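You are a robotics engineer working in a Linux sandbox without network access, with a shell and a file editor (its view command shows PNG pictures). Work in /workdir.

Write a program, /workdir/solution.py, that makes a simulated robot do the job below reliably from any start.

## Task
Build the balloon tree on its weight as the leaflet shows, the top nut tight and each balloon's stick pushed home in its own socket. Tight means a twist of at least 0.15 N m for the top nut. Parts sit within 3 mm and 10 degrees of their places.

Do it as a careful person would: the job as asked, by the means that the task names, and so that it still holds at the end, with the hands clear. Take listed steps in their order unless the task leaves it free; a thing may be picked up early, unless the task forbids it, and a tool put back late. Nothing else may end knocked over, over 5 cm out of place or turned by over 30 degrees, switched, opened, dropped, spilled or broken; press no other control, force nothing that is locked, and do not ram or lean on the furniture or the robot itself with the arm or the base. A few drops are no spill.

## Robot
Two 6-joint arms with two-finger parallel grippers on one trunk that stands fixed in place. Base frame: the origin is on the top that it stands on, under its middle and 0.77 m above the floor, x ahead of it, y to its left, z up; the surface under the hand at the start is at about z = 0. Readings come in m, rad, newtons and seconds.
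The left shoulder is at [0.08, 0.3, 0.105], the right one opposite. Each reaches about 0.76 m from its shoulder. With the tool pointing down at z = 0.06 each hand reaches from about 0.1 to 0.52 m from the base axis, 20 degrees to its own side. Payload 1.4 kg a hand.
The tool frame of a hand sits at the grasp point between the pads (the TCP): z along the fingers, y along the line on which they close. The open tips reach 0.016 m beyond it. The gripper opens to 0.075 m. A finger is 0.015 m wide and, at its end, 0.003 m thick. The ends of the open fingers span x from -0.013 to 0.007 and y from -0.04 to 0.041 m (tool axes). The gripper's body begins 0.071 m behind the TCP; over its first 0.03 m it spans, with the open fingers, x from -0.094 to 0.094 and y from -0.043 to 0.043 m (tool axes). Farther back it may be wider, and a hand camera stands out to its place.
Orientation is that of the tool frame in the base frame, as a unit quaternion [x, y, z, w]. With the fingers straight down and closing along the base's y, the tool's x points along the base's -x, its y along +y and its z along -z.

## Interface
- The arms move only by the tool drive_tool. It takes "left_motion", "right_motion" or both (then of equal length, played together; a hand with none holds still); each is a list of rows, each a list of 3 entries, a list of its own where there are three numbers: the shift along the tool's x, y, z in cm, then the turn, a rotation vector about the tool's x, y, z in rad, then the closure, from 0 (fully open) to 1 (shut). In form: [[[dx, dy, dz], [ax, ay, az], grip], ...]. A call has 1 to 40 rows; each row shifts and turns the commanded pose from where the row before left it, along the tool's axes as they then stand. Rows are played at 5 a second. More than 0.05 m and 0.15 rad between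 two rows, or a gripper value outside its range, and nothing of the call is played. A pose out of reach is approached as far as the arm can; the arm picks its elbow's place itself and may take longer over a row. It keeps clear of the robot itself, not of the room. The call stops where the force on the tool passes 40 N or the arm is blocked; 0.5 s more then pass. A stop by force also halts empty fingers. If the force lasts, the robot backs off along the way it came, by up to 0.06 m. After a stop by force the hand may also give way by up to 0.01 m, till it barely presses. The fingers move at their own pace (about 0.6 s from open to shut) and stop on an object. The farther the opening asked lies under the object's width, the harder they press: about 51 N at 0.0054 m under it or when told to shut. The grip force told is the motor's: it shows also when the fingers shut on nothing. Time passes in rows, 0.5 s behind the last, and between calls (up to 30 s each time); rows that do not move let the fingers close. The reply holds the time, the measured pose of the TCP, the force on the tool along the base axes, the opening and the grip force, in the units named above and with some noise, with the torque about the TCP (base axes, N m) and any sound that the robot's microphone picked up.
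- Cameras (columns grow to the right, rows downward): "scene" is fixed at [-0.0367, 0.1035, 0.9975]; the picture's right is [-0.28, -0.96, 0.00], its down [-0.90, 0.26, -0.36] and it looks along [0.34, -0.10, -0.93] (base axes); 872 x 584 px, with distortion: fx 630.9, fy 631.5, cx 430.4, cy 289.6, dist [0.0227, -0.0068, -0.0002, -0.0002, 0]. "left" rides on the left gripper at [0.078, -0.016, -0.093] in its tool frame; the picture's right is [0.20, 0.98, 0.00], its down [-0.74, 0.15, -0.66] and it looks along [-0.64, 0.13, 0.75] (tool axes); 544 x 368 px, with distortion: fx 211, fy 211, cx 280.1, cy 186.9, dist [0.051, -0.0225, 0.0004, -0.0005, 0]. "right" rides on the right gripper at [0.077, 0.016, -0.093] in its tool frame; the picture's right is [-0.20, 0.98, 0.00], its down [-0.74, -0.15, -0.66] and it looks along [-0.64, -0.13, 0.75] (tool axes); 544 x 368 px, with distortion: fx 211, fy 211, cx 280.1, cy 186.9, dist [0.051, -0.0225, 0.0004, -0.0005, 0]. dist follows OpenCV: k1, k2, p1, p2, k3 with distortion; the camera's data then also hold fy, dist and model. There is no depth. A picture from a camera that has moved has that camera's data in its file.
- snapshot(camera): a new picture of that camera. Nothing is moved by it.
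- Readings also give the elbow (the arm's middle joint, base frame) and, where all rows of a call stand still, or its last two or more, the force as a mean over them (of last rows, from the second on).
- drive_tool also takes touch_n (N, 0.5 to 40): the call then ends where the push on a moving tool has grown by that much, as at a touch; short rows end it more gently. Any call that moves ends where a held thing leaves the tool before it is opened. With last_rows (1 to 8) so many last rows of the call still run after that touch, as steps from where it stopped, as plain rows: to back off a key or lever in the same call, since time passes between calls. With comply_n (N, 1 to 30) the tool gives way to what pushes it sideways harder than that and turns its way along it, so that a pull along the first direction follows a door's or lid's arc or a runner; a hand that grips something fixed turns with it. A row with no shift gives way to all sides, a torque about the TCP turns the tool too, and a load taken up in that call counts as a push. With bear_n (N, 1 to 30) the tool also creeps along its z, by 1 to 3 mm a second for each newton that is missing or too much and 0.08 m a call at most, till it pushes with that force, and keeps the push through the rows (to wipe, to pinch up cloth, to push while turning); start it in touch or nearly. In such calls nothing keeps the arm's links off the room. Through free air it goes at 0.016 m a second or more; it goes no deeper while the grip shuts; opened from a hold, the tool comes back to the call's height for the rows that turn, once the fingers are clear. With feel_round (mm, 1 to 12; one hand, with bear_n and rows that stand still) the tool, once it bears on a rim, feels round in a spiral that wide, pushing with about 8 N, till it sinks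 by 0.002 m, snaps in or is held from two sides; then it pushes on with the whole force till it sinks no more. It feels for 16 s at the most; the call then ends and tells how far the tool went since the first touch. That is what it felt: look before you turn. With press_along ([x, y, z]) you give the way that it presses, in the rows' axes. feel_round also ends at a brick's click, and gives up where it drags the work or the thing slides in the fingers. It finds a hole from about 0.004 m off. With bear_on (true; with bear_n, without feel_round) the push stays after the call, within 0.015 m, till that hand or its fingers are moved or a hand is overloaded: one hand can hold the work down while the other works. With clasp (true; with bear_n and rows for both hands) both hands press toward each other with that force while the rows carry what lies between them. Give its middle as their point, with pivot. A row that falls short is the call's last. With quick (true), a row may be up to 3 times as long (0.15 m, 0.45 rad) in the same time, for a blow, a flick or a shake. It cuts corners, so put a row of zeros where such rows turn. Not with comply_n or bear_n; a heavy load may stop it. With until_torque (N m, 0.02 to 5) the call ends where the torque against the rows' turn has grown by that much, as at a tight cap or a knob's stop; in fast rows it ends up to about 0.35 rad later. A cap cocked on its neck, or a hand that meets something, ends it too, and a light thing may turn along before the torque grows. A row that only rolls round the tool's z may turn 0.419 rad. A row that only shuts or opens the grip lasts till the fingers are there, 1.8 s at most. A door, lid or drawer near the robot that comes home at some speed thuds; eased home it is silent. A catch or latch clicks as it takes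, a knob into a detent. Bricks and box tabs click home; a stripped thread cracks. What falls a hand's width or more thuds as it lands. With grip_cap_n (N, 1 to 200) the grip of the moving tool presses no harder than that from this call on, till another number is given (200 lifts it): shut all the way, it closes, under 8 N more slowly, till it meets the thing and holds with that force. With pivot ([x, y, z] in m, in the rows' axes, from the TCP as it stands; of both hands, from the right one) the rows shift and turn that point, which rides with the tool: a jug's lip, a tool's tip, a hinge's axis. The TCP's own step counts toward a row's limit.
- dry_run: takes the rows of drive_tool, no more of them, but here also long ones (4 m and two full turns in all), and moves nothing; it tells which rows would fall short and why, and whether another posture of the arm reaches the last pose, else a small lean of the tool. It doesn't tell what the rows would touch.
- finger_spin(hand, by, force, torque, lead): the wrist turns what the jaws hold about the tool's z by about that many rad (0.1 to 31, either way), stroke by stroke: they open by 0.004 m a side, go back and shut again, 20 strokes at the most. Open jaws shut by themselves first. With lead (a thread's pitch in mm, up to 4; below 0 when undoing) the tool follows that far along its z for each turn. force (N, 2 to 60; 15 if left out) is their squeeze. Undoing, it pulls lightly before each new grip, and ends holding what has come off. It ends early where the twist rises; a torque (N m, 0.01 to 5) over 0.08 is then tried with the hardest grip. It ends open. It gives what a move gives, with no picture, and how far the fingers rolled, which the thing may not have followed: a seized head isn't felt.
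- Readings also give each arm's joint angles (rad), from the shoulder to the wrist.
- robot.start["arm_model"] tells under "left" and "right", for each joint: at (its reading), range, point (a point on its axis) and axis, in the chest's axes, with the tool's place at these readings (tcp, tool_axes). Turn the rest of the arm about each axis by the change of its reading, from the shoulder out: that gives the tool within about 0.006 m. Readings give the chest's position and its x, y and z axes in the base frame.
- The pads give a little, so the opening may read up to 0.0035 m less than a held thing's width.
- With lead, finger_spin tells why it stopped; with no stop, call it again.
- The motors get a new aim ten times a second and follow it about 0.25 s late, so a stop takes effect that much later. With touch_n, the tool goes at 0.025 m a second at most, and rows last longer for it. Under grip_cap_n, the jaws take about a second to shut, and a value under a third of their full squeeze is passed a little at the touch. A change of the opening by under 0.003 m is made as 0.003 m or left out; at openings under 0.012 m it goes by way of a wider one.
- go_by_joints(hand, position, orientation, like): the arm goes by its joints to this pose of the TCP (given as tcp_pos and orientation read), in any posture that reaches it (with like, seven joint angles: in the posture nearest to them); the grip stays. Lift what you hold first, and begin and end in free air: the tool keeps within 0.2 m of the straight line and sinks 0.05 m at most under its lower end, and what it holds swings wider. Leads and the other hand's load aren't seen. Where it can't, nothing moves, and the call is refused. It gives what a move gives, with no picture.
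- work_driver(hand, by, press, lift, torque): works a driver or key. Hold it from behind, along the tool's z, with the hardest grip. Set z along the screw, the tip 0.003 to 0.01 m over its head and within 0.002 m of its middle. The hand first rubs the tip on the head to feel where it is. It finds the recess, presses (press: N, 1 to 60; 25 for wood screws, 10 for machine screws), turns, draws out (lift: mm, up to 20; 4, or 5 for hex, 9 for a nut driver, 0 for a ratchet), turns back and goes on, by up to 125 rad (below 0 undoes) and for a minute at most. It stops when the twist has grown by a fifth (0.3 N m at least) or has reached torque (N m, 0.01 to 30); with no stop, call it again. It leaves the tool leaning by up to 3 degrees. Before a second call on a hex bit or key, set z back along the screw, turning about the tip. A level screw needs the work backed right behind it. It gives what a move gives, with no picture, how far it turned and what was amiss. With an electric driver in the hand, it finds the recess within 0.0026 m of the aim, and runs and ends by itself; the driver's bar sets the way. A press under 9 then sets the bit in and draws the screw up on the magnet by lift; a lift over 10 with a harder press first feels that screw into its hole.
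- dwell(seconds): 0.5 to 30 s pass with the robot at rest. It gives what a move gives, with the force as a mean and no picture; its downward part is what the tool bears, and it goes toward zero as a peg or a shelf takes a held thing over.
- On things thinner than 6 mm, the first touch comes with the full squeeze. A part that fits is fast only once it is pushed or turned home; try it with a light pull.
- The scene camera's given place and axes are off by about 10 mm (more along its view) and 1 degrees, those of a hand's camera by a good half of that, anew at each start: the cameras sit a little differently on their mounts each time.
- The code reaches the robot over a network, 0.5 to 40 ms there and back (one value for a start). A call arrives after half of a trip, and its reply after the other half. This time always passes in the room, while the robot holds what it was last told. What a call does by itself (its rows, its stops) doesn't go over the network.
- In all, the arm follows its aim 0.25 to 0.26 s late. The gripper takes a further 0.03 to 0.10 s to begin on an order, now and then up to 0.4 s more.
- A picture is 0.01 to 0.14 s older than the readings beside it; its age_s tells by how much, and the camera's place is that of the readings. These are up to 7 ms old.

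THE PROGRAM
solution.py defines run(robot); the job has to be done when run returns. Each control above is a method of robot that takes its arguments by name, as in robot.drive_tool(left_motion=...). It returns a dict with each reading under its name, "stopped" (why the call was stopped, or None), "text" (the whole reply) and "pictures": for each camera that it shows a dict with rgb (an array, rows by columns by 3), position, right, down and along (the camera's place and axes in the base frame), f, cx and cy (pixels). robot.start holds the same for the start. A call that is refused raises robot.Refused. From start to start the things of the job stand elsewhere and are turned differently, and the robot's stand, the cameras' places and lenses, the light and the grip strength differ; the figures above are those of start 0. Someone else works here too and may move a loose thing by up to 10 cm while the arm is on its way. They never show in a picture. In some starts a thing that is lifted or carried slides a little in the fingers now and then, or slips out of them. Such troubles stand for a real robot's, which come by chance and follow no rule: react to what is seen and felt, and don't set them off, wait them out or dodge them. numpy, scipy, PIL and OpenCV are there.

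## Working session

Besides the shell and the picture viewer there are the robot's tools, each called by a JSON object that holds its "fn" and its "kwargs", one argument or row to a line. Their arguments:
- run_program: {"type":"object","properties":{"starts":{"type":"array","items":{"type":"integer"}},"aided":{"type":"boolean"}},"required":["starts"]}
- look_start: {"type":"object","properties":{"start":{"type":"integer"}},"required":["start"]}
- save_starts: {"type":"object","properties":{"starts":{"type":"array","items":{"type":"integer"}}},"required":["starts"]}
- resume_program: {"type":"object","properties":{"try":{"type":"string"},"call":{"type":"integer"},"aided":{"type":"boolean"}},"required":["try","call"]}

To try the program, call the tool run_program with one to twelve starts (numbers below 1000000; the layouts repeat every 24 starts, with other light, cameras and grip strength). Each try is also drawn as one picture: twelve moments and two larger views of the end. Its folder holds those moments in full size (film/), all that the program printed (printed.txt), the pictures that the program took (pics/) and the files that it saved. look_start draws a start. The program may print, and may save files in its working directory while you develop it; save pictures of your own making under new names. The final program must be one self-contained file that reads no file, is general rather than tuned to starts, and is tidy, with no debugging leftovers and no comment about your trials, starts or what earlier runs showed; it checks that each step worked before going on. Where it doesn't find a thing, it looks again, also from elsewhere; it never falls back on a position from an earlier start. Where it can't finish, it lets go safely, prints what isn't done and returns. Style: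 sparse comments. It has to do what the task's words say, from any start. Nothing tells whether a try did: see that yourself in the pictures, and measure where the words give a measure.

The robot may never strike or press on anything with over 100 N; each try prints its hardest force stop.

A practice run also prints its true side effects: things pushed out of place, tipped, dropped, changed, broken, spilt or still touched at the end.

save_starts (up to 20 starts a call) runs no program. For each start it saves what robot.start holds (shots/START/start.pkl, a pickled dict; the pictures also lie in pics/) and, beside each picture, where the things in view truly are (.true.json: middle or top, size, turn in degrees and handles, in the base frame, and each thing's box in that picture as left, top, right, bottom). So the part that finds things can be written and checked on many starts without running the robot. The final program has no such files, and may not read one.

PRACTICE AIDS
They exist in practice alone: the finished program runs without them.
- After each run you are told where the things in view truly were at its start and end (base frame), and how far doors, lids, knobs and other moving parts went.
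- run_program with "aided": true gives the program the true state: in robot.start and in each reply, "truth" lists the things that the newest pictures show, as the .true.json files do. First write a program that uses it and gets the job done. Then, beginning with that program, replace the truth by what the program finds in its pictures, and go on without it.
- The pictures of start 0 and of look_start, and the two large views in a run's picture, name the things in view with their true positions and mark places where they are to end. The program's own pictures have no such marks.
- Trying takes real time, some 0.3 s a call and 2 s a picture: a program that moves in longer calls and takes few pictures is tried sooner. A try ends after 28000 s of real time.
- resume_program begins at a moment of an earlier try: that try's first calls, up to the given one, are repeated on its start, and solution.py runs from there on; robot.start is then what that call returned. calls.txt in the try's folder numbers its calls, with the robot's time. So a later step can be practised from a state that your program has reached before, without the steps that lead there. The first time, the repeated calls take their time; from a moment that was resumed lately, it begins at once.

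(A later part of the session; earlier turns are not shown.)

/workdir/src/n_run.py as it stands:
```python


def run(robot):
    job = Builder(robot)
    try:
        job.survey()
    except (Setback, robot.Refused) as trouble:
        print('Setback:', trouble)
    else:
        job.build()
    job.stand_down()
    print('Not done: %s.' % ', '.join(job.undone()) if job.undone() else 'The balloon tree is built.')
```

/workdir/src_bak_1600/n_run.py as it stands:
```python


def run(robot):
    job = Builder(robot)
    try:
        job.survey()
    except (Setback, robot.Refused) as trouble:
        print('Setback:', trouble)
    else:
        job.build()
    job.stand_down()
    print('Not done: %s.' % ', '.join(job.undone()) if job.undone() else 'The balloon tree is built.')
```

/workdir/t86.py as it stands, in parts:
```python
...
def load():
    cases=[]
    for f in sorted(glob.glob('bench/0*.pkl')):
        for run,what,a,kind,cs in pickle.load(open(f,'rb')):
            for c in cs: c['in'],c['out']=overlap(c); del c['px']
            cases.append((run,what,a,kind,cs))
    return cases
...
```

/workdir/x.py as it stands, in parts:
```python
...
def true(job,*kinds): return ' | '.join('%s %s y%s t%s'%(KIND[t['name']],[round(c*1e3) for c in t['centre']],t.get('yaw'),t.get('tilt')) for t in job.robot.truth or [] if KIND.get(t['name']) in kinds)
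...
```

View /tmp/chk303.png

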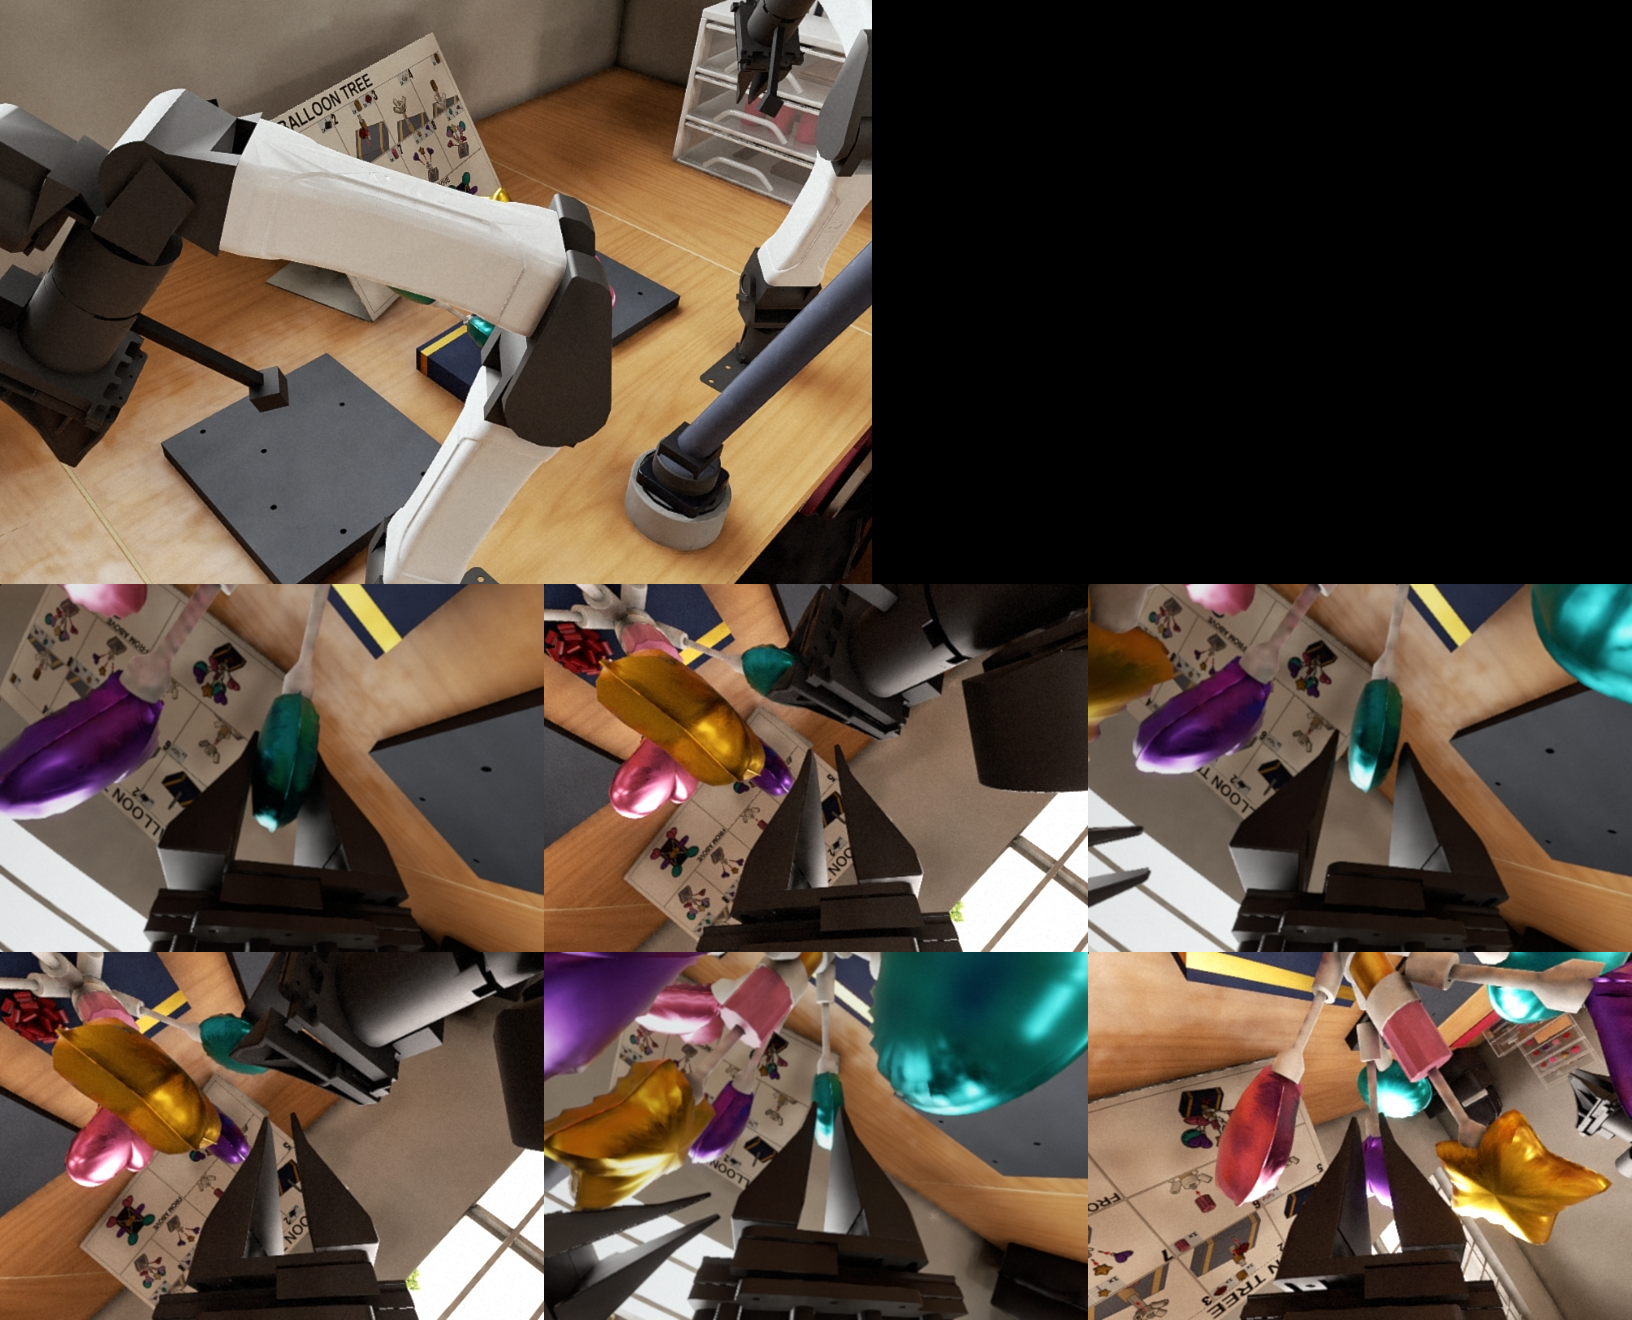

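```bash
cd /workdir && ls; wc -l src/*.py; grep -n "spin\|trim" solution.py | head -100
```

```text
__pycache__
armarm.pkl
armarm2.pkl
bench
bows.pkl
cams.pkl
colours.pkl
dev.py
dim.json
e1.py
e2.py
e3.py
ed.py
ends.py
ends045.txt
exp0.py
exp1.py
exp2.py
exp3.py
exp4.py
exp5.py
final_v1.py
final_v2.py
fr.pkl
lagdata.pkl
lg.py
make.py
mont.py
nutfaces.pkl
o0.txt
o1.txt
o2.txt
off.py
old
pics
pv.py
rt0.pkl
rt1.pkl
runs
s1.txt
s2.txt
shots
sim.py
simall.sh
simlog
sol.py
solution.py
src
src_bak_0910
src_bak_1020
src_bak_1130
src_bak_1320
src_bak_1510
src_bak_1600
start0
t100.py
t101.py
t102.py
t103.py
t104.py
t105.py
t105_0.pkl
t105_19.pkl
t106.py
t107.py
t108.py
t109.py
t110.py
t111.py
t112.py
t113.py
t114.py
t115.py
t116.py
t117.py
t118.py
t119.py
t120.py
t121.py
t122.py
t123.py
t124.py
t125.py
t126.py
t127.py
t128.py
t129.py
t13.py
t15.py
t20.py
t21.py
t22.py
t23.py
t24.py
t25.py
t26.py
t27.py
t28.py
t29.py
t30.py
t31.py
t32.py
t33.py
t34.py
t35.py
t36.py
t37.py
t38.py
t39.py
t40.py
t41.py
t42.py
t43.py
t44.py
t45.py
t46.py
t47.py
t48.py
t49.py
t50.py
t51.py
t52.py
t53.py
t54.py
t55.py
t56.py
t57.py
t58.py
t59.py
t60.py
t61.py
t62.py
t63.py
t64.py
t65.py
t66.py
t67.py
t70.py
t71.py
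t72.py
t73.py
t74.py
t75.py
t76.py
t77.py
t78.py
t79.py
t80.py
t81.py
t82.py
t83.py
t84.py
t85.py
t86.py
t87.py
t88.py
t90.py
t91.py
t92.py
t93.py
t94.py
t95.py
t96.py
t97.py
t98.py
t99.py
truth.py
v
vw.py
wpose.pkl
x.py
   176 src/a_geom.py
    44 src/b0_paint.py
   149 src/b1_shape.py
   158 src/c_models.py
   165 src/d_sight.py
   224 src/e_world.py
   424 src/f_find.py
   178 src/g_room.py
   275 src/h_arms.py
   182 src/i_plan.py
   247 src/j_watch.py
   270 src/k_job.py
   204 src/l_plan.py
   419 src/m_build.py
    12 src/n_run.py
  3127 total
997:    spin = abs(wrap(heading(swing(D[:3, 2], EZ) @ D[:3, 0]), 2 * PI / fold)) if fold else 0
998:    return norm(apply(D, heart_of(kind)) - heart_of(kind)) > shift or max(angle(D[:3, 2], EZ), spin) > turn
1104:    spins = np.arange(3) * 2 * PI / 3 / SHAPES[kind].fold if SHAPES[kind].fold else [0]
1105:    return np.concatenate([rz(yaws) @ rx(tilt) @ rz(spin) for tilt in np.linspace(0, PI, 7) for spin in spins])
1112:        R = np.concatenate([turns @ rx(np.radians(tilt)) @ rz(spin) for spin in ((0, PI / 4) if kind == 'bow' else (0,))])
1806:def symmetries(kind, any_spin=False):
1807:    n = 16 if any_spin else SHAPES[kind].fold or 24
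2533:        self.any_spin, self.leeway, self.tries = EFFORTS[0]
2549:        poses = self.site(place) @ symmetries(place.kind, self.any_spin and place.kind in SUNK)
2608:        self.any_spin, self.leeway, self.tries = EFFORTS[0]
2610:        for self.any_spin, self.leeway, self.tries in efforts:
2978:    def spin(self, place):
2981:        spin = np.arctan2(D[1, 0] - D[0, 1], D[0, 0] + D[1, 1])
2982:        return spin, wrap(2 * spin) / 2
2985:        """Ways to turn a balloon in its socket to the spin S: (ease, hand, grasp, pose)."""
2998:        thing, (spin, amiss) = self.placed[place], self.spin(place)
3001:            S = pose(rz(spin - share * amiss))
3026:                                 and abs(self.spin(place)[1]) > ASKEW and place not in self.turned])
```

```bash
cd /workdir && ls runs/053_start229 runs/053_start230 | head -40; cat exp3.py | head -120; python - <<'E'
import json,glob
f=sorted(glob.glob('shots/0/**/*scene*.true.json',recursive=True))
print(f)
if f:
    for t in json.load(open(f[0])): print(t)
E
```

```text
runs/053_start229:
calls.txt
ck.txt
ck0047.pkl
ck0067.pkl
ck0075.pkl
ck0082.pkl
ck0089.pkl
ck0102.pkl
ck0141.pkl
ck0157.pkl
ck0186.pkl
ck0194.pkl
ck0208.pkl
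ck0236.pkl
ck0249.pkl
ck0291.pkl
ck0300.pkl
ck0314.pkl
ck0344.pkl
ck0351.pkl
ck0365.pkl
ck0472.pkl
ck0483.pkl
ck0491.pkl
ck0504.pkl
ck0536.pkl
ck0649.pkl
ck0657.pkl
ck0674.pkl
ck0700.pkl
ck0720.pkl
ck0740.pkl
ck0773.pkl
ck0787.pkl
ck0809.pkl
ck0829.pkl
ck0860.pkl
ck0867.pkl
ck0887.pkl
from x import *
def run(robot):
    TROUBLE[1]=25; WALL[0]=6000
    full(robot)
['shots/0/pics/000_scene.true.json']
time_s
things
```

```bash
cd /workdir; cat ends.py; cat truth.py | head -80; python - <<'E'
import json
for t in json.load(open('shots/0/pics/000_scene.true.json'))['things']: print(t)
E
```

```text
import sys,numpy as np
for l in open(sys.argv[1]):
    p=l.strip().split('|'); s,_,x,y,a=p[0].split(); x,y,a=float(x),float(y),float(a); c,n=np.cos(np.radians(a)),np.sin(np.radians(a)); out=[]
    for q in p[1:]:
        k,*v=q.split(); v=list(map(float,v)); dx,dy=v[0]-x,v[1]-y; u,w=c*dx+n*dy,-n*dx+c*dy
        if k in('h4','h2'): per=90 if k=='h4' else 180; out.append('%s %+d'%(k,(v[3]-a+per/2)%per-per/2))
        elif k in('pink','teal','purple'): out.append('%s r%.0f a%.0f z%d y%d'%(k[:2],np.hypot(u,w),np.degrees(np.arctan2(w,u)),v[2],(v[3]-a+90)%180-90))
        elif k in('star','bow'): out.append('%s %.0f,%.0f'%(k,u,w))
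    print(s,' | '.join(out))
import json,pickle
def truth(s):
    T={}
    for c in ['scene','left','right']:
        for t in json.load(open(f'/workdir/shots/{s}/pics/000_{c}.true.json'))['things']:
            T[(t['name'],tuple(t['centre']))]=t
    return [T[k] for k in sorted(T)]
{'name': 'balloon weight', 'centre': [0.358, -0.004, 0.064], 'size': [0.13, 0.14, 0.128], 'yaw': 22.0, 'tilt': 0, 'foot_top_z': [0.0, 0.128], 'box': [364, 230, 477, 341]}
{'name': 'pegged bow', 'centre': [0.281, -0.364, 0.018], 'size': [0.04, 0.038, 0.039], 'yaw': -58.0, 'tilt': 129, 'foot_top_z': [-0.015, 0.052], 'box': [625, 258, 649, 280]}
{'name': 'spacer sleeve', 'centre': [0.231, -0.2, 0.03], 'size': [0.022, 0.022, 0.023], 'yaw': -76.0, 'tilt': 0, 'foot_top_z': [0.018, 0.041], 'box': [550, 311, 566, 328]}
{'name': 'four-socket hub', 'centre': [0.381, -0.173, 0.032], 'size': [0.057, 0.057, 0.027], 'yaw': -88.0, 'tilt': 0, 'foot_top_z': [0.018, 0.045], 'box': [492, 225, 532, 260]}
{'name': 'spacer sleeve', 'centre': [0.426, -0.311, 0.011], 'size': [0.022, 0.022, 0.023], 'yaw': -8.0, 'tilt': 90, 'foot_top_z': [-0.005, 0.026], 'box': [567, 199, 583, 213]}
{'name': 'two-socket hub', 'centre': [0.233, -0.148, 0.031], 'size': [0.075, 0.028, 0.026], 'yaw': 161.0, 'tilt': 0, 'foot_top_z': [0.018, 0.044], 'box': [518, 304, 537, 348]}
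{'name': 'pink heart balloon', 'centre': [0.266, 0.308, 0.073], 'size': [0.079, 0.032, 0.138], 'yaw': -86.0, 'tilt': 3, 'foot_top_z': [0.002, 0.144], 'box': [232, 358, 257, 388]}
{'name': 'pink heart balloon', 'centre': [0.351, 0.169, 0.073], 'size': [0.079, 0.032, 0.138], 'yaw': -86.0, 'tilt': 0, 'foot_top_z': [0.004, 0.142], 'box': [283, 277, 337, 316]}
{'name': 'teal round balloon', 'centre': [0.198, 0.267, 0.076], 'size': [0.077, 0.032, 0.145], 'yaw': -86.0, 'tilt': 2, 'foot_top_z': [0.004, 0.149], 'box': [240, 395, 297, 429]}
{'name': 'teal round balloon', 'centre': [0.445, 0.217, 0.034], 'size': [0.077, 0.032, 0.145], 'yaw': 135.0, 'tilt': 83, 'foot_top_z': [0.001, 0.066], 'box': [251, 253, 318, 299]}
{'name': 'purple heart balloon', 'centre': [0.206, 0.159, 0.073], 'size': [0.079, 0.032, 0.138], 'yaw': -86.0, 'tilt': 2, 'foot_top_z': [0.003, 0.143], 'box': [312, 368, 369, 400]}
{'name': 'purple heart balloon', 'centre': [0.341, 0.278, 0.073], 'size': [0.079, 0.032, 0.138], 'yaw': -86.0, 'tilt': 2, 'foot_top_z': [0.003, 0.143], 'box': [211, 305, 268, 339]}
{'name': 'gold star balloon', 'centre': [0.412, 0.316, 0.07], 'size': [0.075, 0.032, 0.131], 'yaw': -85.0, 'tilt': 1, 'foot_top_z': [0.003, 0.136], 'box': [190, 274, 235, 305]}
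{'name': 'top nut', 'centre': [0.32, -0.419, 0.013], 'size': [0.026, 0.026, 0.034], 'yaw': -88.0, 'tilt': 90, 'foot_top_z': [-0.001, 0.027], 'box': [644, 230, 657, 255]}
{'name': 'balloon block', 'centre': [0.31, 0.238, 0.011], 'size': [0.23, 0.25, 0.022], 'yaw': -86.0, 'tilt': 0, 'foot_top_z': [0.0, 0.022], 'box': [197, 260, 379, 446]}
{'name': 'hub board', 'centre': [0.307, -0.212, 0.009], 'size': [0.17, 0.23, 0.018], 'yaw': -88.0, 'tilt': 0, 'foot_top_z': [0.0, 0.018], 'box': [476, 208, 621, 359]}
```

```bash
cd /workdir && cat src/l_plan.py src/m_build.py src/n_run.py | cut -c1-170 | head -330
```

```text
# ---------------------------------------------------------------- deciding what to do next

NUT_GRIP = 0.145
EFFORTS = (False, 0, 14), (False, 0.001, 40), (True, 0, 14), (True, 0.002, 40)


def eases(options):
    return {grasp: ease for grasp, (ease, _) in options.items()}


def over_nut(hand, W, rolls, tilt=0.0):
    """Tool poses that hold the nut from above, rolled clockwise by these angles."""
    spot = apply(W, [[0, 0, NUT_GRIP]])
    outward = heading(spot - BASE * [1, -1 if hand == 'left' else 1, 1])
    return pose(rz(outward) @ ry(PI - tilt) @ rz(rolls), spot)


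def footprint_room(Ws, bodies):
    edge = np.linspace(-1, 1, 9)
    grids = (edge, edge[::8]), (edge[::8], edge), (edge[2::4], edge[2::4])
    P = np.vstack([brick(0.065 * xs, 0.07 * ys, (0.008, 0.03)) for xs, ys in grids])
    return clearance_of(apply(Ws, P), 0, bodies, False)


def tree_bodies(W, filled):
    return [(SHAPES['weight'], W)] + [(shape, W @ T) for shape, T in (place.body for place in filled)]


class Planner(Handler):

    def __init__(self, robot):
        super().__init__(robot)
        self.placed, self.crowding, self.proven = {}, {}, {}
        self.any_spin, self.leeway, self.tries = EFFORTS[0]

    def open_places(self):
        """The places of the first step of the leaflet that isn't done."""
        rest = [place for place in PLACES if place not in self.placed]
        return [place for place in rest if place.step == rest[0].step]

    def site(self, place):
        """Where a place truly is."""
        if place.host in self.placed:
            return self.where(self.placed[place.host]) @ inv(place.host.T) @ place.T
        return self.weight.T @ place.T

    def put_options(self, hand, place, candidates, but=(), leeway=0.0, filled=()):
        room = self.room(hand, (OTHER[hand], *but), laden=False)
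        room.bodies += [(SHAPES[other.kind], self.site(other)) for other in filled]
        poses = self.site(place) @ symmetries(place.kind, self.any_spin and place.kind in SUNK)
        leeway += self.leeway
        if place.kind in BALLOONS:
            others = [(t.shape, self.where(t)) for t in self.parts(BALLOONS) if t not in but and t.parent not in HANDS] + FIXTURES
            P = shape_beads(SHAPES[place.kind])[:, :3]
            poses = poses[np.all([clearance_of(apply(raised(poses, up), P), 0, others) > need - leeway
                                  for up, need in ((0, 0.001), (place.depth + HOVER, 0.006))], 0)]
        return rated(room, poses, candidates, place.putting, leeway) if len(poses) and candidates else {}

    def passing(self, thing, giver, firsts, lasts, tries):
        """A handover from one of the giver's rated grasps to one of the other hand's: (first, second, pose), or None."""
        for first, second, Ts in islice(self.matches(thing, giver, firsts, lasts), tries):
            T = self.meeting(thing, giver, first, second, Ts)
            if T is not None:
                return first, second, T
        return None

    def passing_back(self, thing, giver, firsts, lasts, tries):
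        """The first of two handovers that lead to another of the giver's own grasps."""
        for choosy in (1, 0):
            between = {**{grasp: choosy * grasp.merit for grasp in grasps(thing.kind)}, **self.proven.get(thing.kind, {})}
            for first, second, Ts in islice(self.matches(thing, giver, firsts, between), 4 * tries):
                if self.passing(thing, OTHER[giver], {second: 0}, lasts, 2):
                    T = self.meeting(thing, giver, first, second, Ts)
                    if T is not None:
                        self.proven.setdefault(thing.kind, {})[second] = 1
                        return first, second, T
        return None

    def way(self, place, thing, starts, hops, ends):
        """How to get to the place from one of each hand's rated grasps by so many handovers: (worth, hand, grasp, handover)."""
        if hops == 0:
            leeway = 0.003 if thing.parent else 0
            return [(starts[hand][grasp] + ease, hand, grasp, None) for hand in starts
                    for grasp, ease in eases(self.put_options(hand, place, list(starts[hand]), (thing,), leeway)).items()]
        if hops == 1:
            ends[place, thing] = {hand: eases(self.put_options(hand, place, grasps(thing.kind), (thing,))) for hand in HANDS}
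        found = {}
        for hand in starts:
            lasts = ends[place, thing][OTHER[hand] if hops == 1 else hand]
            found[hand] = lasts and (self.passing if hops == 1 else self.passing_back)(thing, hand, starts[hand], lasts, self.tries)
        return [(starts[hand][plan[0]], hand, plan[0], plan[1:]) for hand, plan in found.items() if plan]

    def by_urgency(self, places):
        """The places in groups; those that their neighbours would close in come first."""
        if len(places) < 2 or places[0].kind not in BALLOONS:
            return [places]
        key = tuple(places)
        if key not in self.crowding:
            loose = [thing for thing in self.parts({place.kind for place in places}) if thing.parent is not self.weight]
            self.crowding = {key: {place: sum(max(ease - grasp.merit, 0) for hand in HANDS for grasp, ease in eases(self.put_options(
                hand, place, grasps(place.kind), loose, filled=[other for other in places if other is not place])).items())
                for place in places}}
        room = self.crowding[key]
        cramped = [place for place in sorted(places, key=room.get) if room[place] < 2.5]
        return [[place] for place in cramped] + [[place for place in places if place not in cramped]]

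    def choose(self, places, things, efforts):
        """The next thing to move: (place, thing, hand, grasp, pose to take it at, handover), or None."""
        self.any_spin, self.leeway, self.tries = EFFORTS[0]
        groups = self.by_urgency(places)
        for self.any_spin, self.leeway, self.tries in efforts:
            options = {thing: {thing.parent: {self.holding(thing.parent): (0, None)}} if thing.parent else
                       {hand: self.take_options(hand, thing, self.leeway) for hand in HANDS} for thing in things}
            starts = {thing: {hand: eases(own) for hand, own in options[thing].items() if own} for thing in things}
            for group in groups:
                ends = {}
                for hops in range(3):
                    plans = [(*plan, place, thing) for place in group for thing in things if thing.kind == place.kind and starts[thing]
                             for plan in self.way(place, thing, starts[thing], hops, ends)]
                    if plans:
                        _, hand, grasp, handover, place, thing = max(plans, key=lambda plan: plan[0])
                        return place, thing, hand, grasp, options[thing][hand][grasp][1], handover
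        return None

    def in_the_way(self, places, things):
        """A loose part that keeps the hands from the things, and how to take it: (part, hand, grasp, pose), or None."""
        middles = np.array([apply(self.where(thing), thing.shape.middle) for thing in things])
        near = sorted((t for t in self.parts() if t.parent is None and t not in things),
                      key=lambda t: norm(apply(t.T, t.shape.middle) - middles).min())[:5]
        for self.ignored in [[t] for t in near] + [near[:n] for n in range(2, len(near) + 1)]:
            helps, parts, self.ignored = self.choose(places, things, EFFORTS[1:2]), self.ignored, []
            found = helps and self.any_take(parts[::-1], 0.001)
            if found:
                return found
        return None

    def any_take(self, parts, leeway):
        """The first of the parts that a hand can take, and how, or None."""
        for part in parts:
            options = [(ease - abs(grasp.G[2, 2]), hand, grasp, T) for hand in HANDS
                       for grasp, (ease, T) in self.take_options(hand, part, leeway).items()]
            if options:
                return part, *max(options, key=lambda option: option[0])[1:]
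        return None

    def putting_ease(self, place, filled, pairs, W):
        """How well a hand gets to the place, by one of these ways, if the weight stands at W."""
        gone = self.parts({other.kind for other in PLACES if other.step <= place.step})
        bodies, found = tree_bodies(W, filled) + self.bodies((*HANDS, *self.tree(), *gone)), [0, 0]
        for width in {grasp.width for grasp, _ in pairs}:
            group = [pair for pair in pairs if pair[0].width == width]
            stages = place.putting(W @ np.array([T for _, T in group]), np.array([grasp.G for grasp, _ in group]), group[0][0])
            for hand in HANDS:
                found += list(ease_of(Room(hand, self.world, bodies, WIDE), stages))
        return np.mean(sorted(found)[-2:])

    def taking_ease(self, thing, W):
        """How well a hand gets to a loose part when its turn comes, if the weight stands at W."""
        step = max(place.step for place in PLACES if place.kind == thing.kind)
        tree = tree_bodies(W, [place for place in PLACES if place.step < step + (thing.kind in BALLOONS)])
        self.ignored = self.tree() + self.parts()
        options = [ease for hand in HANDS for ease in eases(self.take_options(hand, thing, 0.001, tree)).values()]
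        self.ignored = []
        return min(len(options), 8) / 8

    def best_stand(self):
        """Where the weight should stand so that the arms reach all places, and all loose parts."""
        W = self.weight.T
        grid = brick(np.arange(0.18, 0.33, 0.02), np.arange(-0.1, 0.11, 0.02), np.arange(24) * PI / 12)
        around = self.bodies((*HANDS, *self.tree()))
        Ws = pose(rz(grid[:, 2]), grid * [1, 1, 0])
        Ws = np.concatenate([[W], Ws[footprint_room(Ws, around + FIXTURES) > 0.012]])
        rooms = {hand: Room(hand, self.world, [], WIDE) for hand in HANDS}
        nut = np.max([rooms[hand].solve(over_nut(hand, Ws, np.array([-1.5, 0, 1.5])))[1].min(1) for hand in HANDS], 0)
        turn = np.abs(wrap(heading(Ws[:, :3, 0]) - heading(W[:3, 0])))
        worth = 4 * np.minimum(nut - 0.06, 0) - 0.06 * turn - 0.2 * norm(Ws[:, :3, 3] - W[:3, 3])
        near = [t for t in self.parts() if t.parent is None and t.T[2, 2] < 0.95 and abs(t.T[1, 3]) < 0.25]
        rough, cases = worth.copy(), []
        for thing in near:
            rough -= 4 * np.maximum(0.2 - norm(Ws[:, :2, 3] - thing.T[:2, 3]), 0)
        for k, place in enumerate(PLACES[::-1]):
            earlier = [other for other in PLACES if other.step < place.step]
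            mates = [other for other in PLACES if other.step == place.step and other is not place]
            variants = ((earlier + mates, 0), (earlier, 0.5))[:1 + (place.step > 6)]
            cases.append([(place, filled, place.access(filled), toll) for filled, toll in variants])
            alive, gain = np.argsort(-rough)[:max(900 >> k // 2, 120)], -1
            for _, _, pairs, toll in filter(lambda case: case[2], cases[-1]):
                tools = np.array([[raised(T, up) @ grasp.G for up in (0, place.depth + HOVER)] for grasp, T in pairs])
                margins = np.hstack([room.solve(Ws[alive, None, None] @ tools)[1].min(2) for room in rooms.values()])
                gain = np.maximum(gain, np.clip(np.sort(margins, 1)[:, -4:].mean(1) - 0.1, -0.2, 0.2) * (1 - toll) - 0.05 * toll)
            rough[np.setdiff1d(np.arange(len(Ws)), alive)] = -99
            rough[alive] += gain + 3 * np.minimum(gain - 0.05, 0)
        best = []
        for k in [0, *np.argsort(-rough)[:120]]:
            room = footprint_room(np.array([blend(W, Ws[k], s) for s in np.linspace(0, 1, 12)]), around)
            fresh = all(differ('weight', Ws[k], Ws[other], 0.025, 0.3) for _, other, _ in best)
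            if len(best) < 12 and fresh and room.min() > min(room[0] - 0.002, 0.008):
                each = [max(self.putting_ease(*case[:3], Ws[k]) * (1 - case[3]) for case in variants) for variants in cases]
                takes = sum(0.5 * np.sqrt(self.taking_ease(thing, Ws[k])) for thing in near)
                best.append((worth[k] + min(each) + np.mean(each) + takes + 0.05 * (k == 0), k, each))
        self.debug = best, Ws, nut
        return Ws[max(best)[1]]


# ---------------------------------------------------------------- building the tree

SEATED_ON = np.diag(np.square([0.0005, 0.0005, 0.002, 0.02, 0.02, 0.05]))
SPUN = np.diag(np.square([0, 0, 0, 0.02, 0.02, 0.2]))
ASKEW = 0.5
STROKE = 1.7
PATIENCE = 50


class Builder(Planner):

    def __init__(self, robot):
        super().__init__(robot)
        self.stood = self.tight = self.done = False
        self.handovers, self.mishaps, self.turned = 0, 0, []

    def stand_weight(self):
        """Drag the weight by its rod to where the tree can be built."""
        weight, goal = self.weight, self.best_stand()
        parts = [(thing.shape, thing.T) for thing in self.tree() if thing is not weight]
        free = [g for g in grasps('weight') for B in [tool_beads('left', g.opening)]
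                if clearance_of(apply(g.G, B[:, :3]), B[:, 3], parts) > 0.003]
        for _ in range(5):
            W, options = weight.T, []
            if not free or not differ('weight', W, goal, 0.008, 0.07):
                break
            for share in (1, 0.8, 0.6, 0.45, 0.3):
                way = [blend(W, goal, s) for s in np.linspace(0, share, 6)]

                def dragging(T, G, grasp):
                    return taking(T, G, grasp)[:-1] + [(at @ G, grasp.opening, 0.008) for at in way[1:]] + [
                        (backed(way[-1] @ G, grasp.approach - 0.015), grasp.opening, 0.008)]

                options = [(ease - 3 * grasp.spot[2, 3], hand, grasp) for hand in HANDS for grasp, ease in eases(rated(
                    self.room(hand, (OTHER[hand], weight)), W[None], free, dragging)).items()]
                if options:
                    break
            if not options:
                break
            _, hand, grasp = max(options, key=lambda option: option[0])
            self.make_room(hand, [at @ grasp.G for at in way])
            self.take(hand, weight, grasp, W)
            try:
                self.glide(hand, way[-1] @ inv(weight.T), 0.004, force=4 * EZ, about=weight.T)
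            finally:
                self.release(hand, grasp.opening)
                T = pose(rz(heading(weight.T[:3, 0])), apply(weight.T, grasp.spot[:3, 3]) * [1, 1, 0])
                self.world.reset(weight, None, T, np.diag(np.square([0.005, 0.005, 0, 0, 0, 0.06])))
            self.retreat(hand, grasp.approach)
            self.look([hand, 'scene'])
        self.stood = True

    def offset(self, thing, place, S, aside=np.zeros(3)):
        """How far the thing's lower end lies beside its way in, and how far above its seat."""
        D = inv(self.site(place) @ S) @ self.where(thing)
        bottom = thing.shape.corners[:, 2].min()
        return norm((apply(D, [0, 0, bottom]) - aside)[:2]), D[2, 3]

    def measure(self, hand, place, S, afresh):
        """See the held thing over its place from two sides; gives the cameras that go on watching."""
        thing, other, room = self.held(hand), OTHER[hand], self.room(hand)
        seat, grasp, stubby = self.site(place) @ S, self.holding(hand), thing.kind == 'bow'
        keep_off = [(thing.shape, seat)] + [body for tool, _, _ in place.putting(seat, grasp.G, grasp) for body in arm_bodies(
            room.stand @ links(hand, room.solve(tool)[0]), grasp.opening)]
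        point = apply(raised(seat, place.depth + HOVER / 2 + stubby * PEG / 2), [0, 0, thing.shape.corners[:, 2].min()])
        shots = []
        for _ in range(2 + afresh):
            if self.observe(other, point, [shot.C[:3, 3] for shot in shots], keep_off, axis=seat[:3, 2], level=stubby):
                shots.append(self.snap(other))
        self.world.loosen(self.weight, NUDGED)
        self.check_load(hand, [hand], shots)
        return HANDS if shots else [hand]

    def line_up(self, hand, place, S, cameras):
        """Bring the thing to just over its place."""
        thing = self.held(hand)
        tip = [0, 0, thing.shape.corners[:, 2].min()]
        for attempt, up in enumerate((0.004, 0.003, 0.003)):
            goal = raised(self.site(place) @ S, place.depth + up)
            if attempt == 0:
                self.glide(hand, goal @ inv(thing.T), 0.004)
            self.servo(hand, goal @ inv(thing.T), apply(thing.T, tip), goal[:3, 2], 0.0007, 0.016, 5)
            if thing in self.look(cameras, [thing]):
                raise Setback('the %s is not in the fingers as it was' % thing.kind)
            if self.offset(thing, place, S)[0] < 0.0007:
                break

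    def feel_in(self, hand, place, S, mouth):
        """Enter a mouth in short steps. Where they meet its rim, the thing is lifted off and aimed anew, in a widening spiral."""
        thing, seat = self.held(hand), self.site(place) @ S
        tip, aside, misses, rise, before = apply(thing.T, [0, 0, thing.shape.corners[:, 2].min()]), np.zeros(3), 0, 0, 0
        for step in range(22):
            beside, height = self.offset(thing, place, S, aside)
            if beside > 0.005 or height < max(mouth - 0.006, place.rest + 0.0012):
                return beside < 0.005
            aimed, stalled = beside < 0.0008 + 0.00004 * step, rise < 0 and before - 0.001 < height < mouth + 0.002
            misses += stalled and aimed
            aside = rz(2.4 * misses) @ EX * 0.0005 * np.sqrt(max(misses - 1, 0))
            if stalled and (not aimed or misses % 3 == 0):
                rise = 0.002
            else:
                rise = -0.003 if aimed or height < mouth + 0.0005 else 0
            self.servo(hand, seat @ pose(None, aside + EZ * (height + rise)) @ inv(thing.T), tip, seat[:3, 2], 0, 0.016, 1, 1)
            before = height
        return False

    def sink(self, hand, place, S, up, jiggles):
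        """Lower the thing along its way to so far above its seat, jiggling it if it catches."""
        thing, seat = self.held(hand), self.site(place) @ S
        self.glide(hand, raised(seat, up - 0.001) @ inv(thing.T), 0.002 if up > place.depth - 0.02 else 0.005)
        for reach in (0.001, 0.0016, 0.0022)[:jiggles]:
            height = self.offset(thing, place, S)[1]
            if height < up + 0.003:
                break
            a = np.arange(1, 21) * PI / 5
            shifts = np.c_[np.cos(a), np.sin(a), 0 * a] * (reach * np.minimum(np.minimum(a, a[-1] - a) / 1.5, 1))[:, None]
            path = raised(seat, height - 0.006) @ pose(rz(30 * reach * np.sin(0.75 * a)), shifts) @ inv(thing.T)
            self.follow(hand, self.room(hand).solve(path)[0])
            self.glide(hand, raised(seat, max(up - 0.001, height - 0.012)) @ inv(thing.T), 0.002)
        return self.offset(thing, place, S)[1] < up + 0.003

    def slide_home(self, hand, place, S, cameras):
        thing = self.held(hand)
        mouths = (place.depth, place.depth - (ROD_TOP - SHOULDER))[:1 + (thing.kind == 'sleeve')]
```

```bash
cd /workdir && cat src/l_plan.py src/m_build.py src/n_run.py | cut -c1-170 | tail -n +331
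```

```text
        if not all(self.feel_in(hand, place, S, mouth) for mouth in mouths):
            return False
        for up in sorted({max(place.depth - down, place.rest) for down in (0.018, 1)}, reverse=True):
            if not self.sink(hand, place, S, up, 3 if thing.kind in ON_ROD else 1):
                return False
        if place is not TOP_NUT:
            seat = self.site(place) @ S
            self.glide(hand, raised(seat, -0.002) @ inv(thing.T), force=-4 * seat[:3, 2])
            self.play(hand, [self.arms[hand].q])
        self.world.loosen(self.weight, NUDGED)
        self.check_load(hand, cameras)
        beside, height = self.offset(thing, place, S)
        return beside < 0.003 and -0.004 < height - place.rest < {'bow': 0.004, **dict.fromkeys(BALLOONS, 0.0025)}.get(thing.kind, 0.0022)

    def put(self, hand, place):
        thing, grasp = self.held(hand), self.holding(hand)
        T = self.put_options(hand, place, [grasp], leeway=0.003)[grasp][1]
        S, tools = inv(self.site(place)) @ T, [stage[0] for stage in place.putting(T, grasp.G, grasp)]
        self.make_room(hand, tools)
        self.reach(hand, tools[2])
        for attempt in range(3):
            cameras = self.measure(hand, place, S, attempt > 0)
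            before, grasp = grasp, self.holding(hand)
            turned = norm(rlog((before.G @ thing.T)[:3, :3]))
            if turned > 0.3 or not self.put_options(hand, place, [grasp], leeway=0.005):
                raise Setback('the %s has slid in the fingers' % thing.kind)
            seated = False
            try:
                self.line_up(hand, place, S, cameras)
                seated = self.slide_home(hand, place, S, cameras)
            finally:
                if not seated:
                    self.glide(hand, raised(self.site(place) @ S, place.depth + HOVER) @ inv(thing.T), 0.004)
                    self.world.loosen(self.weight, 4 * NUDGED)
            if seated:
                break
        else:
            self.shunned[hand].append(tools[0])
            thing.sure = False
            raise Setback('the %s does not go in' % place.name)
        self.let_go(hand, place, S, cameras)

    def let_go(self, hand, place, S, cameras):
        thing = self.held(hand)
        seat = inv(self.weight.T) @ raised(self.site(place) @ (S if thing.kind in SUNK else np.eye(4)), place.rest)
        self.release(hand, self.arms[hand].gap + 0.009)
        self.world.reset(thing, self.weight, seat, SEATED_ON)
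        self.placed[place] = thing
        self.retreat(hand, 0.03)
        self.world.loosen(self.weight, NUDGED)
        self.look(cameras, [thing])

    def turn_nut(self, hand, tilt, roll):
        """Roll the hand about the nut; gives the twist that the wrist reads at the end."""
        here = over_nut(hand, self.weight.T, np.zeros(1), tilt)[0]
        start = heading(here[:3, :3].T @ self.tool(hand)[:3, 0])
        tools = over_nut(hand, self.weight.T, np.linspace(start, roll, int(abs(roll - start) / 0.12) + 2)[1:], tilt)
        reading = self.follow(hand, self.room(hand).solve(tools)[0])
        if reading['stopped'] or norm(self.tool(hand)[:3, 0] - tools[-1, :3, 0]) > 0.4:
            raise Setback('the %s hand was held up at the nut' % hand)
        return reading[hand + '_wrist_torque'][2]

    def tighten(self, hand, idle):
        """Wind the arm up against the nut; true if the nut bears the twist."""
        arm = self.arms[hand]
        self.set_gap(hand, 0, grip_cap_n=40)
        step, borne = np.linalg.solve(jacobian(hand, self.posture(hand)), [0, 0, 0, 0, 0, -0.02]), []
        for _ in range(16):
            borne.append(self.play(hand, [arm.aim + step])[hand + '_wrist_torque'][2] - idle)
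            if len(borne) > 1 and min(borne[-2:]) > 0.24:
                break
        self.play(hand, [arm.q])
        return min(borne[-2:]) > 0.24

    def screwing_stance(self):
        """The hand that turns the nut, its tilt, and where the other one holds the weight down meanwhile."""
        nut, W, rolls = self.placed[TOP_NUT], self.weight.T, np.linspace(-STROKE, STROKE + 0.3, 9)
        rooms = {hand: self.room(hand, (OTHER[hand], nut), 0.04) for hand in HANDS}
        for gap, tilt, hand in product((0.022, 0.012), np.arange(0, 0.16, 0.02), HANDS):
            room, other = rooms[hand], rooms[OTHER[hand]]
            stroke, margin = room.solve(over_nut(hand, W, rolls, tilt))
            if margin.min() > 0.02 and room.clearance(stroke).min() > 0:
                sweep = [body for q in stroke for body in arm_bodies(room.stand @ links(hand, q), 0.04)]
                for G in self.brace_poses(other.hand, self.where(nut)[:3, 3], sweep)[:60]:
                    at = other.solve(W @ G)[0]
                    if all(min(room.apart(q, other, at), other.apart(at, room, q)) > gap for q in stroke):
                        return hand, tilt, G
        raise Setback('the nut cannot be turned here')

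    def screw_nut(self):
        nut, (hand, tilt, G) = self.placed[TOP_NUT], self.screwing_stance()
        other, above = OTHER[hand], shifted(over_nut(hand, self.weight.T, np.zeros(1), tilt + 0.2)[0], 0.035 * EZ)
        self.travel(hand, PARK)
        try:
            self.brace(other, G, 12)
            self.set_free_gap(hand, 0.04)
            self.reach(hand, above)
            self.look([hand])
            self.glide(hand, over_nut(hand, self.weight.T, np.zeros(1), tilt)[0], 0.004)
            self.tight = self.run_nut(hand, tilt)
        finally:
            self.set_gap(hand, 0.04, grip_cap_n=200)
            self.lean(other, np.zeros(3))
            if not self.tight:
                self.shunned[other] += [self.tool(other)] * 2
        self.turn_nut(hand, tilt, 0)
        self.glide(hand, above)
        self.glide(other, shifted(self.tool(other), 0.012 * EZ))
        self.retreat(other, 0.03)
        for thing in self.parts(SOCKETS):
            self.world.loosen(thing, np.diag(np.square([0, 0, 0, 0, 0, 0.06])))
        self.world.loosen(nut, SEATED_ON)
        self.look(HANDS)
        self.tight &= self.offset(nut, TOP_NUT, np.eye(4))[1] < 0.003
        if not self.tight:
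            raise Setback('the nut is not tight')

    def run_nut(self, hand, tilt):
        """Screw the nut down stroke by stroke, with a grip that slips before the thread is overloaded."""
        nut, idle = self.placed[TOP_NUT], [0.1]
        for _ in range(20):
            self.turn_nut(hand, tilt, -STROKE)
            self.servo(hand, over_nut(hand, self.weight.T, np.array([-STROKE]), tilt)[0], within=0.001, tries=2)
            if abs(self.set_gap(hand, 0, grip_cap_n=20) - 0.025) > 0.003:
                raise Setback('the fingers did not shut on the nut')
            for roll in np.linspace(-STROKE, STROKE, 2 if nut.T[2, 3] > TOP_NUT.T[2, 3] + 0.003 else 5)[1:]:
                twist_read = self.turn_nut(hand, tilt, roll)
                if twist_read < np.median(idle) + 0.08:
                    idle.append(twist_read)
                elif self.tighten(hand, np.median(idle)):
                    nut.T = pose(nut.T[:3, :3], TOP_NUT.T[:3, 3])
                    return True
                else:
                    break
            self.set_gap(hand, 0.04)
            nut.T = shifted(nut.T, -min(0.0006, nut.T[2, 3] - TOP_NUT.T[2, 3]) * EZ)
        return False

    def inspect(self, place):
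        """Look closely at a part of the tree; if it isn't in its place, it counts as missing."""
        thing, shots = self.placed[place], []
        for _ in range(2):
            shots += self.close_up(apply(self.where(thing), heart_of(thing.kind)), shots)
        self.world.loosen(self.weight, NUDGED)
        self.world.loosen(thing, np.diag(np.square([0.001, 0.001, 0.003, 0.04, 0.04, 0.3])))
        if thing in self.heed(self.study(shots, [thing])):
            del self.placed[place]
            self.lose(thing)
            raise Setback('the %s is not in its place' % place.name)
        thing.sure = True

    def spin(self, place):
        """How far a balloon is turned about its stick, and how far of that is amiss, as either face may be in front."""
        D = inv(self.site(place)) @ self.where(self.placed[place])
        spin = np.arctan2(D[1, 0] - D[0, 1], D[0, 0] + D[1, 1])
        return spin, wrap(2 * spin) / 2

    def twist_options(self, place, S):
        """Ways to turn a balloon in its socket to the spin S: (ease, hand, grasp, pose)."""
        thing = self.placed[place]
        at = self.where(thing)

        def turning(T, G, grasp):
            after, free = self.site(place) @ S @ inv(at) @ T @ G, grasp.width + 0.008
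            return taking(T, G, grasp)[:-1] + [(after, free, 0.002), (backed(after, 0.03), free, 0.003)]

        return [(ease, hand, grasp, T) for hand in HANDS for grasp, (ease, T) in rated(
            self.room(hand, (OTHER[hand], thing)), at @ symmetries(thing.kind), grasps(thing.kind), turning).items()]

    def turn_to_front(self, place):
        """Turn a balloon in its socket to face as the leaflet shows; false if no hand can."""
        thing, (spin, amiss) = self.placed[place], self.spin(place)
        self.turned.append(place)
        for share in (1, 0.6, 0.35):
            S = pose(rz(spin - share * amiss))
            options = self.twist_options(place, S)
            if options:
                _, hand, grasp, T = max(options, key=lambda option: option[0])
                self.take(hand, thing, grasp, T, 10)
                try:
                    seat = self.site(place) @ S
                    self.glide(hand, raised(seat, -0.001) @ inv(thing.T), 0.003, thing.T, force=-2 * seat[:3, 2])
                finally:
                    self.let_go(hand, place, S, [hand])
                return True
        return False

    def look_over(self):
        """Check the whole tree; balloons that face well aside are turned in their sockets."""
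        shots = []
        for hand in HANDS:
            if self.observe(hand, apply(self.weight.T, [0, 0, 0.15]), [shot.C[:3, 3] for shot in shots]):
                shots.append(self.snap(hand))
            self.travel(hand, PARK)
        for thing in self.parts(BALLOONS):
            self.world.loosen(thing, SPUN)
        self.heed(self.study(shots + [self.snap('scene')], []))
        if all(thing.sure for thing in self.placed.values()):
            self.done = not any([self.turn_to_front(place) for place in PLACES[::-1] if place.kind in BALLOONS
                                 and abs(self.spin(place)[1]) > ASKEW and place not in self.turned])

    def set_aside(self, wanted, part, hand, grasp, T):
        if not part.sure:
            return self.examine(part)
        self.fetch(hand, part, grasp, T)
        self.set_down(hand, [(WEIGHT_ROOM, pose(None, thing.T[:3, 3] * [1, 1, 0])) for thing in [self.weight, *wanted]])

    def advance(self):
        """Do the next thing that the leaflet asks for."""
        held = [thing for thing in self.parts() if thing.parent in HANDS]
        if not held:
            self.handovers = self.mishaps = 0
            self.look(['scene'])
            for slab in (self.block, self.board):
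                if not slab.sure:
                    self.locate(slab)
            for place, thing in self.placed.items():
                if not thing.sure:
                    return self.inspect(place)
        if not self.stood and not held:
            return self.stand_weight()
        if TOP_NUT in self.placed and not self.tight:
            return self.screw_nut()
        places = self.open_places()
        if not places:
            return self.look_over()
        things = held or [thing for thing in self.parts({place.kind for place in places}) if thing.parent is None]
        if not things:
            raise Setback('the %s cannot be found' % places[0].name)
        unsure = [thing for thing in things if not thing.sure and not held]
        if unsure:
            return self.examine(unsure[0])
        plan = self.handovers < 5 and self.choose(places, things, EFFORTS[:2])
        obstacle = not plan and not held and self.in_the_way(places, things)
        if obstacle:
            return self.set_aside(things, *obstacle)
        plan = plan or self.handovers < 5 and self.choose(places, things, EFFORTS[2:])
        awkward = not plan and not held and (self.any_take(things, 0.002) or self.any_take(things, 0.004))
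        if awkward:
            return self.set_aside(things, *awkward)
        if not plan:
            things[0].sure = False
            raise Setback('no way was found to bring the %s in' % ' or the '.join(place.name for place in places))
        place, thing, hand, grasp, T, handover = plan
        if not held:
            self.fetch(hand, thing, grasp, T)
        elif handover:
            self.handovers += 1
            self.hand_over(hand, *handover)
        else:
            self.put(hand, place)

    def recover(self):
        """After a setback: unload the arms, and find out how things stand."""
        self.mishaps += 1
        for hand in HANDS:
            self.relax(hand)
            if self.held(hand) and self.arms[hand].gap < 0.002:
                self.lose(self.held(hand))
        if self.locate(self.weight):
            self.stood = False
        for hand in HANDS:
            if self.held(hand) and (self.mishaps > 3 or not self.held(hand).sure):
                self.set_down(hand)
        if self.missing() and not any(map(self.held, HANDS)):
            self.take_stock()

    def build(self):
        troubled, patience, placed = False, PATIENCE, 0
        while not self.done and patience > 0:
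            try:
                if troubled:
                    self.recover()
                troubled, patience = False, patience - 1
                self.advance()
            except (Setback, self.robot.Refused) as trouble:
                print('Setback:', trouble)
                troubled, patience = True, patience - 3
            if len(self.placed) > placed:
                patience, placed = PATIENCE, len(self.placed)

    def stand_down(self):
        """Lay down what is held, and take the hands away."""
        for hand in HANDS:
            try:
                if self.held(hand):
                    self.set_down(hand)
                self.travel(hand, PARK)
            except (Setback, self.robot.Refused) as trouble:
                print('Setback:', trouble)

    def undone(self):
        return [place.name for place in PLACES if place not in self.placed] + ['tightening of the nut'] * (not self.tight)


def run(robot):
    job = Builder(robot)
    try:
        job.survey()
    except (Setback, robot.Refused) as trouble:
        print('Setback:', trouble)
    else:
        job.build()
    job.stand_down()
    print('Not done: %s.' % ', '.join(job.undone()) if job.undone() else 'The balloon tree is built.')
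```

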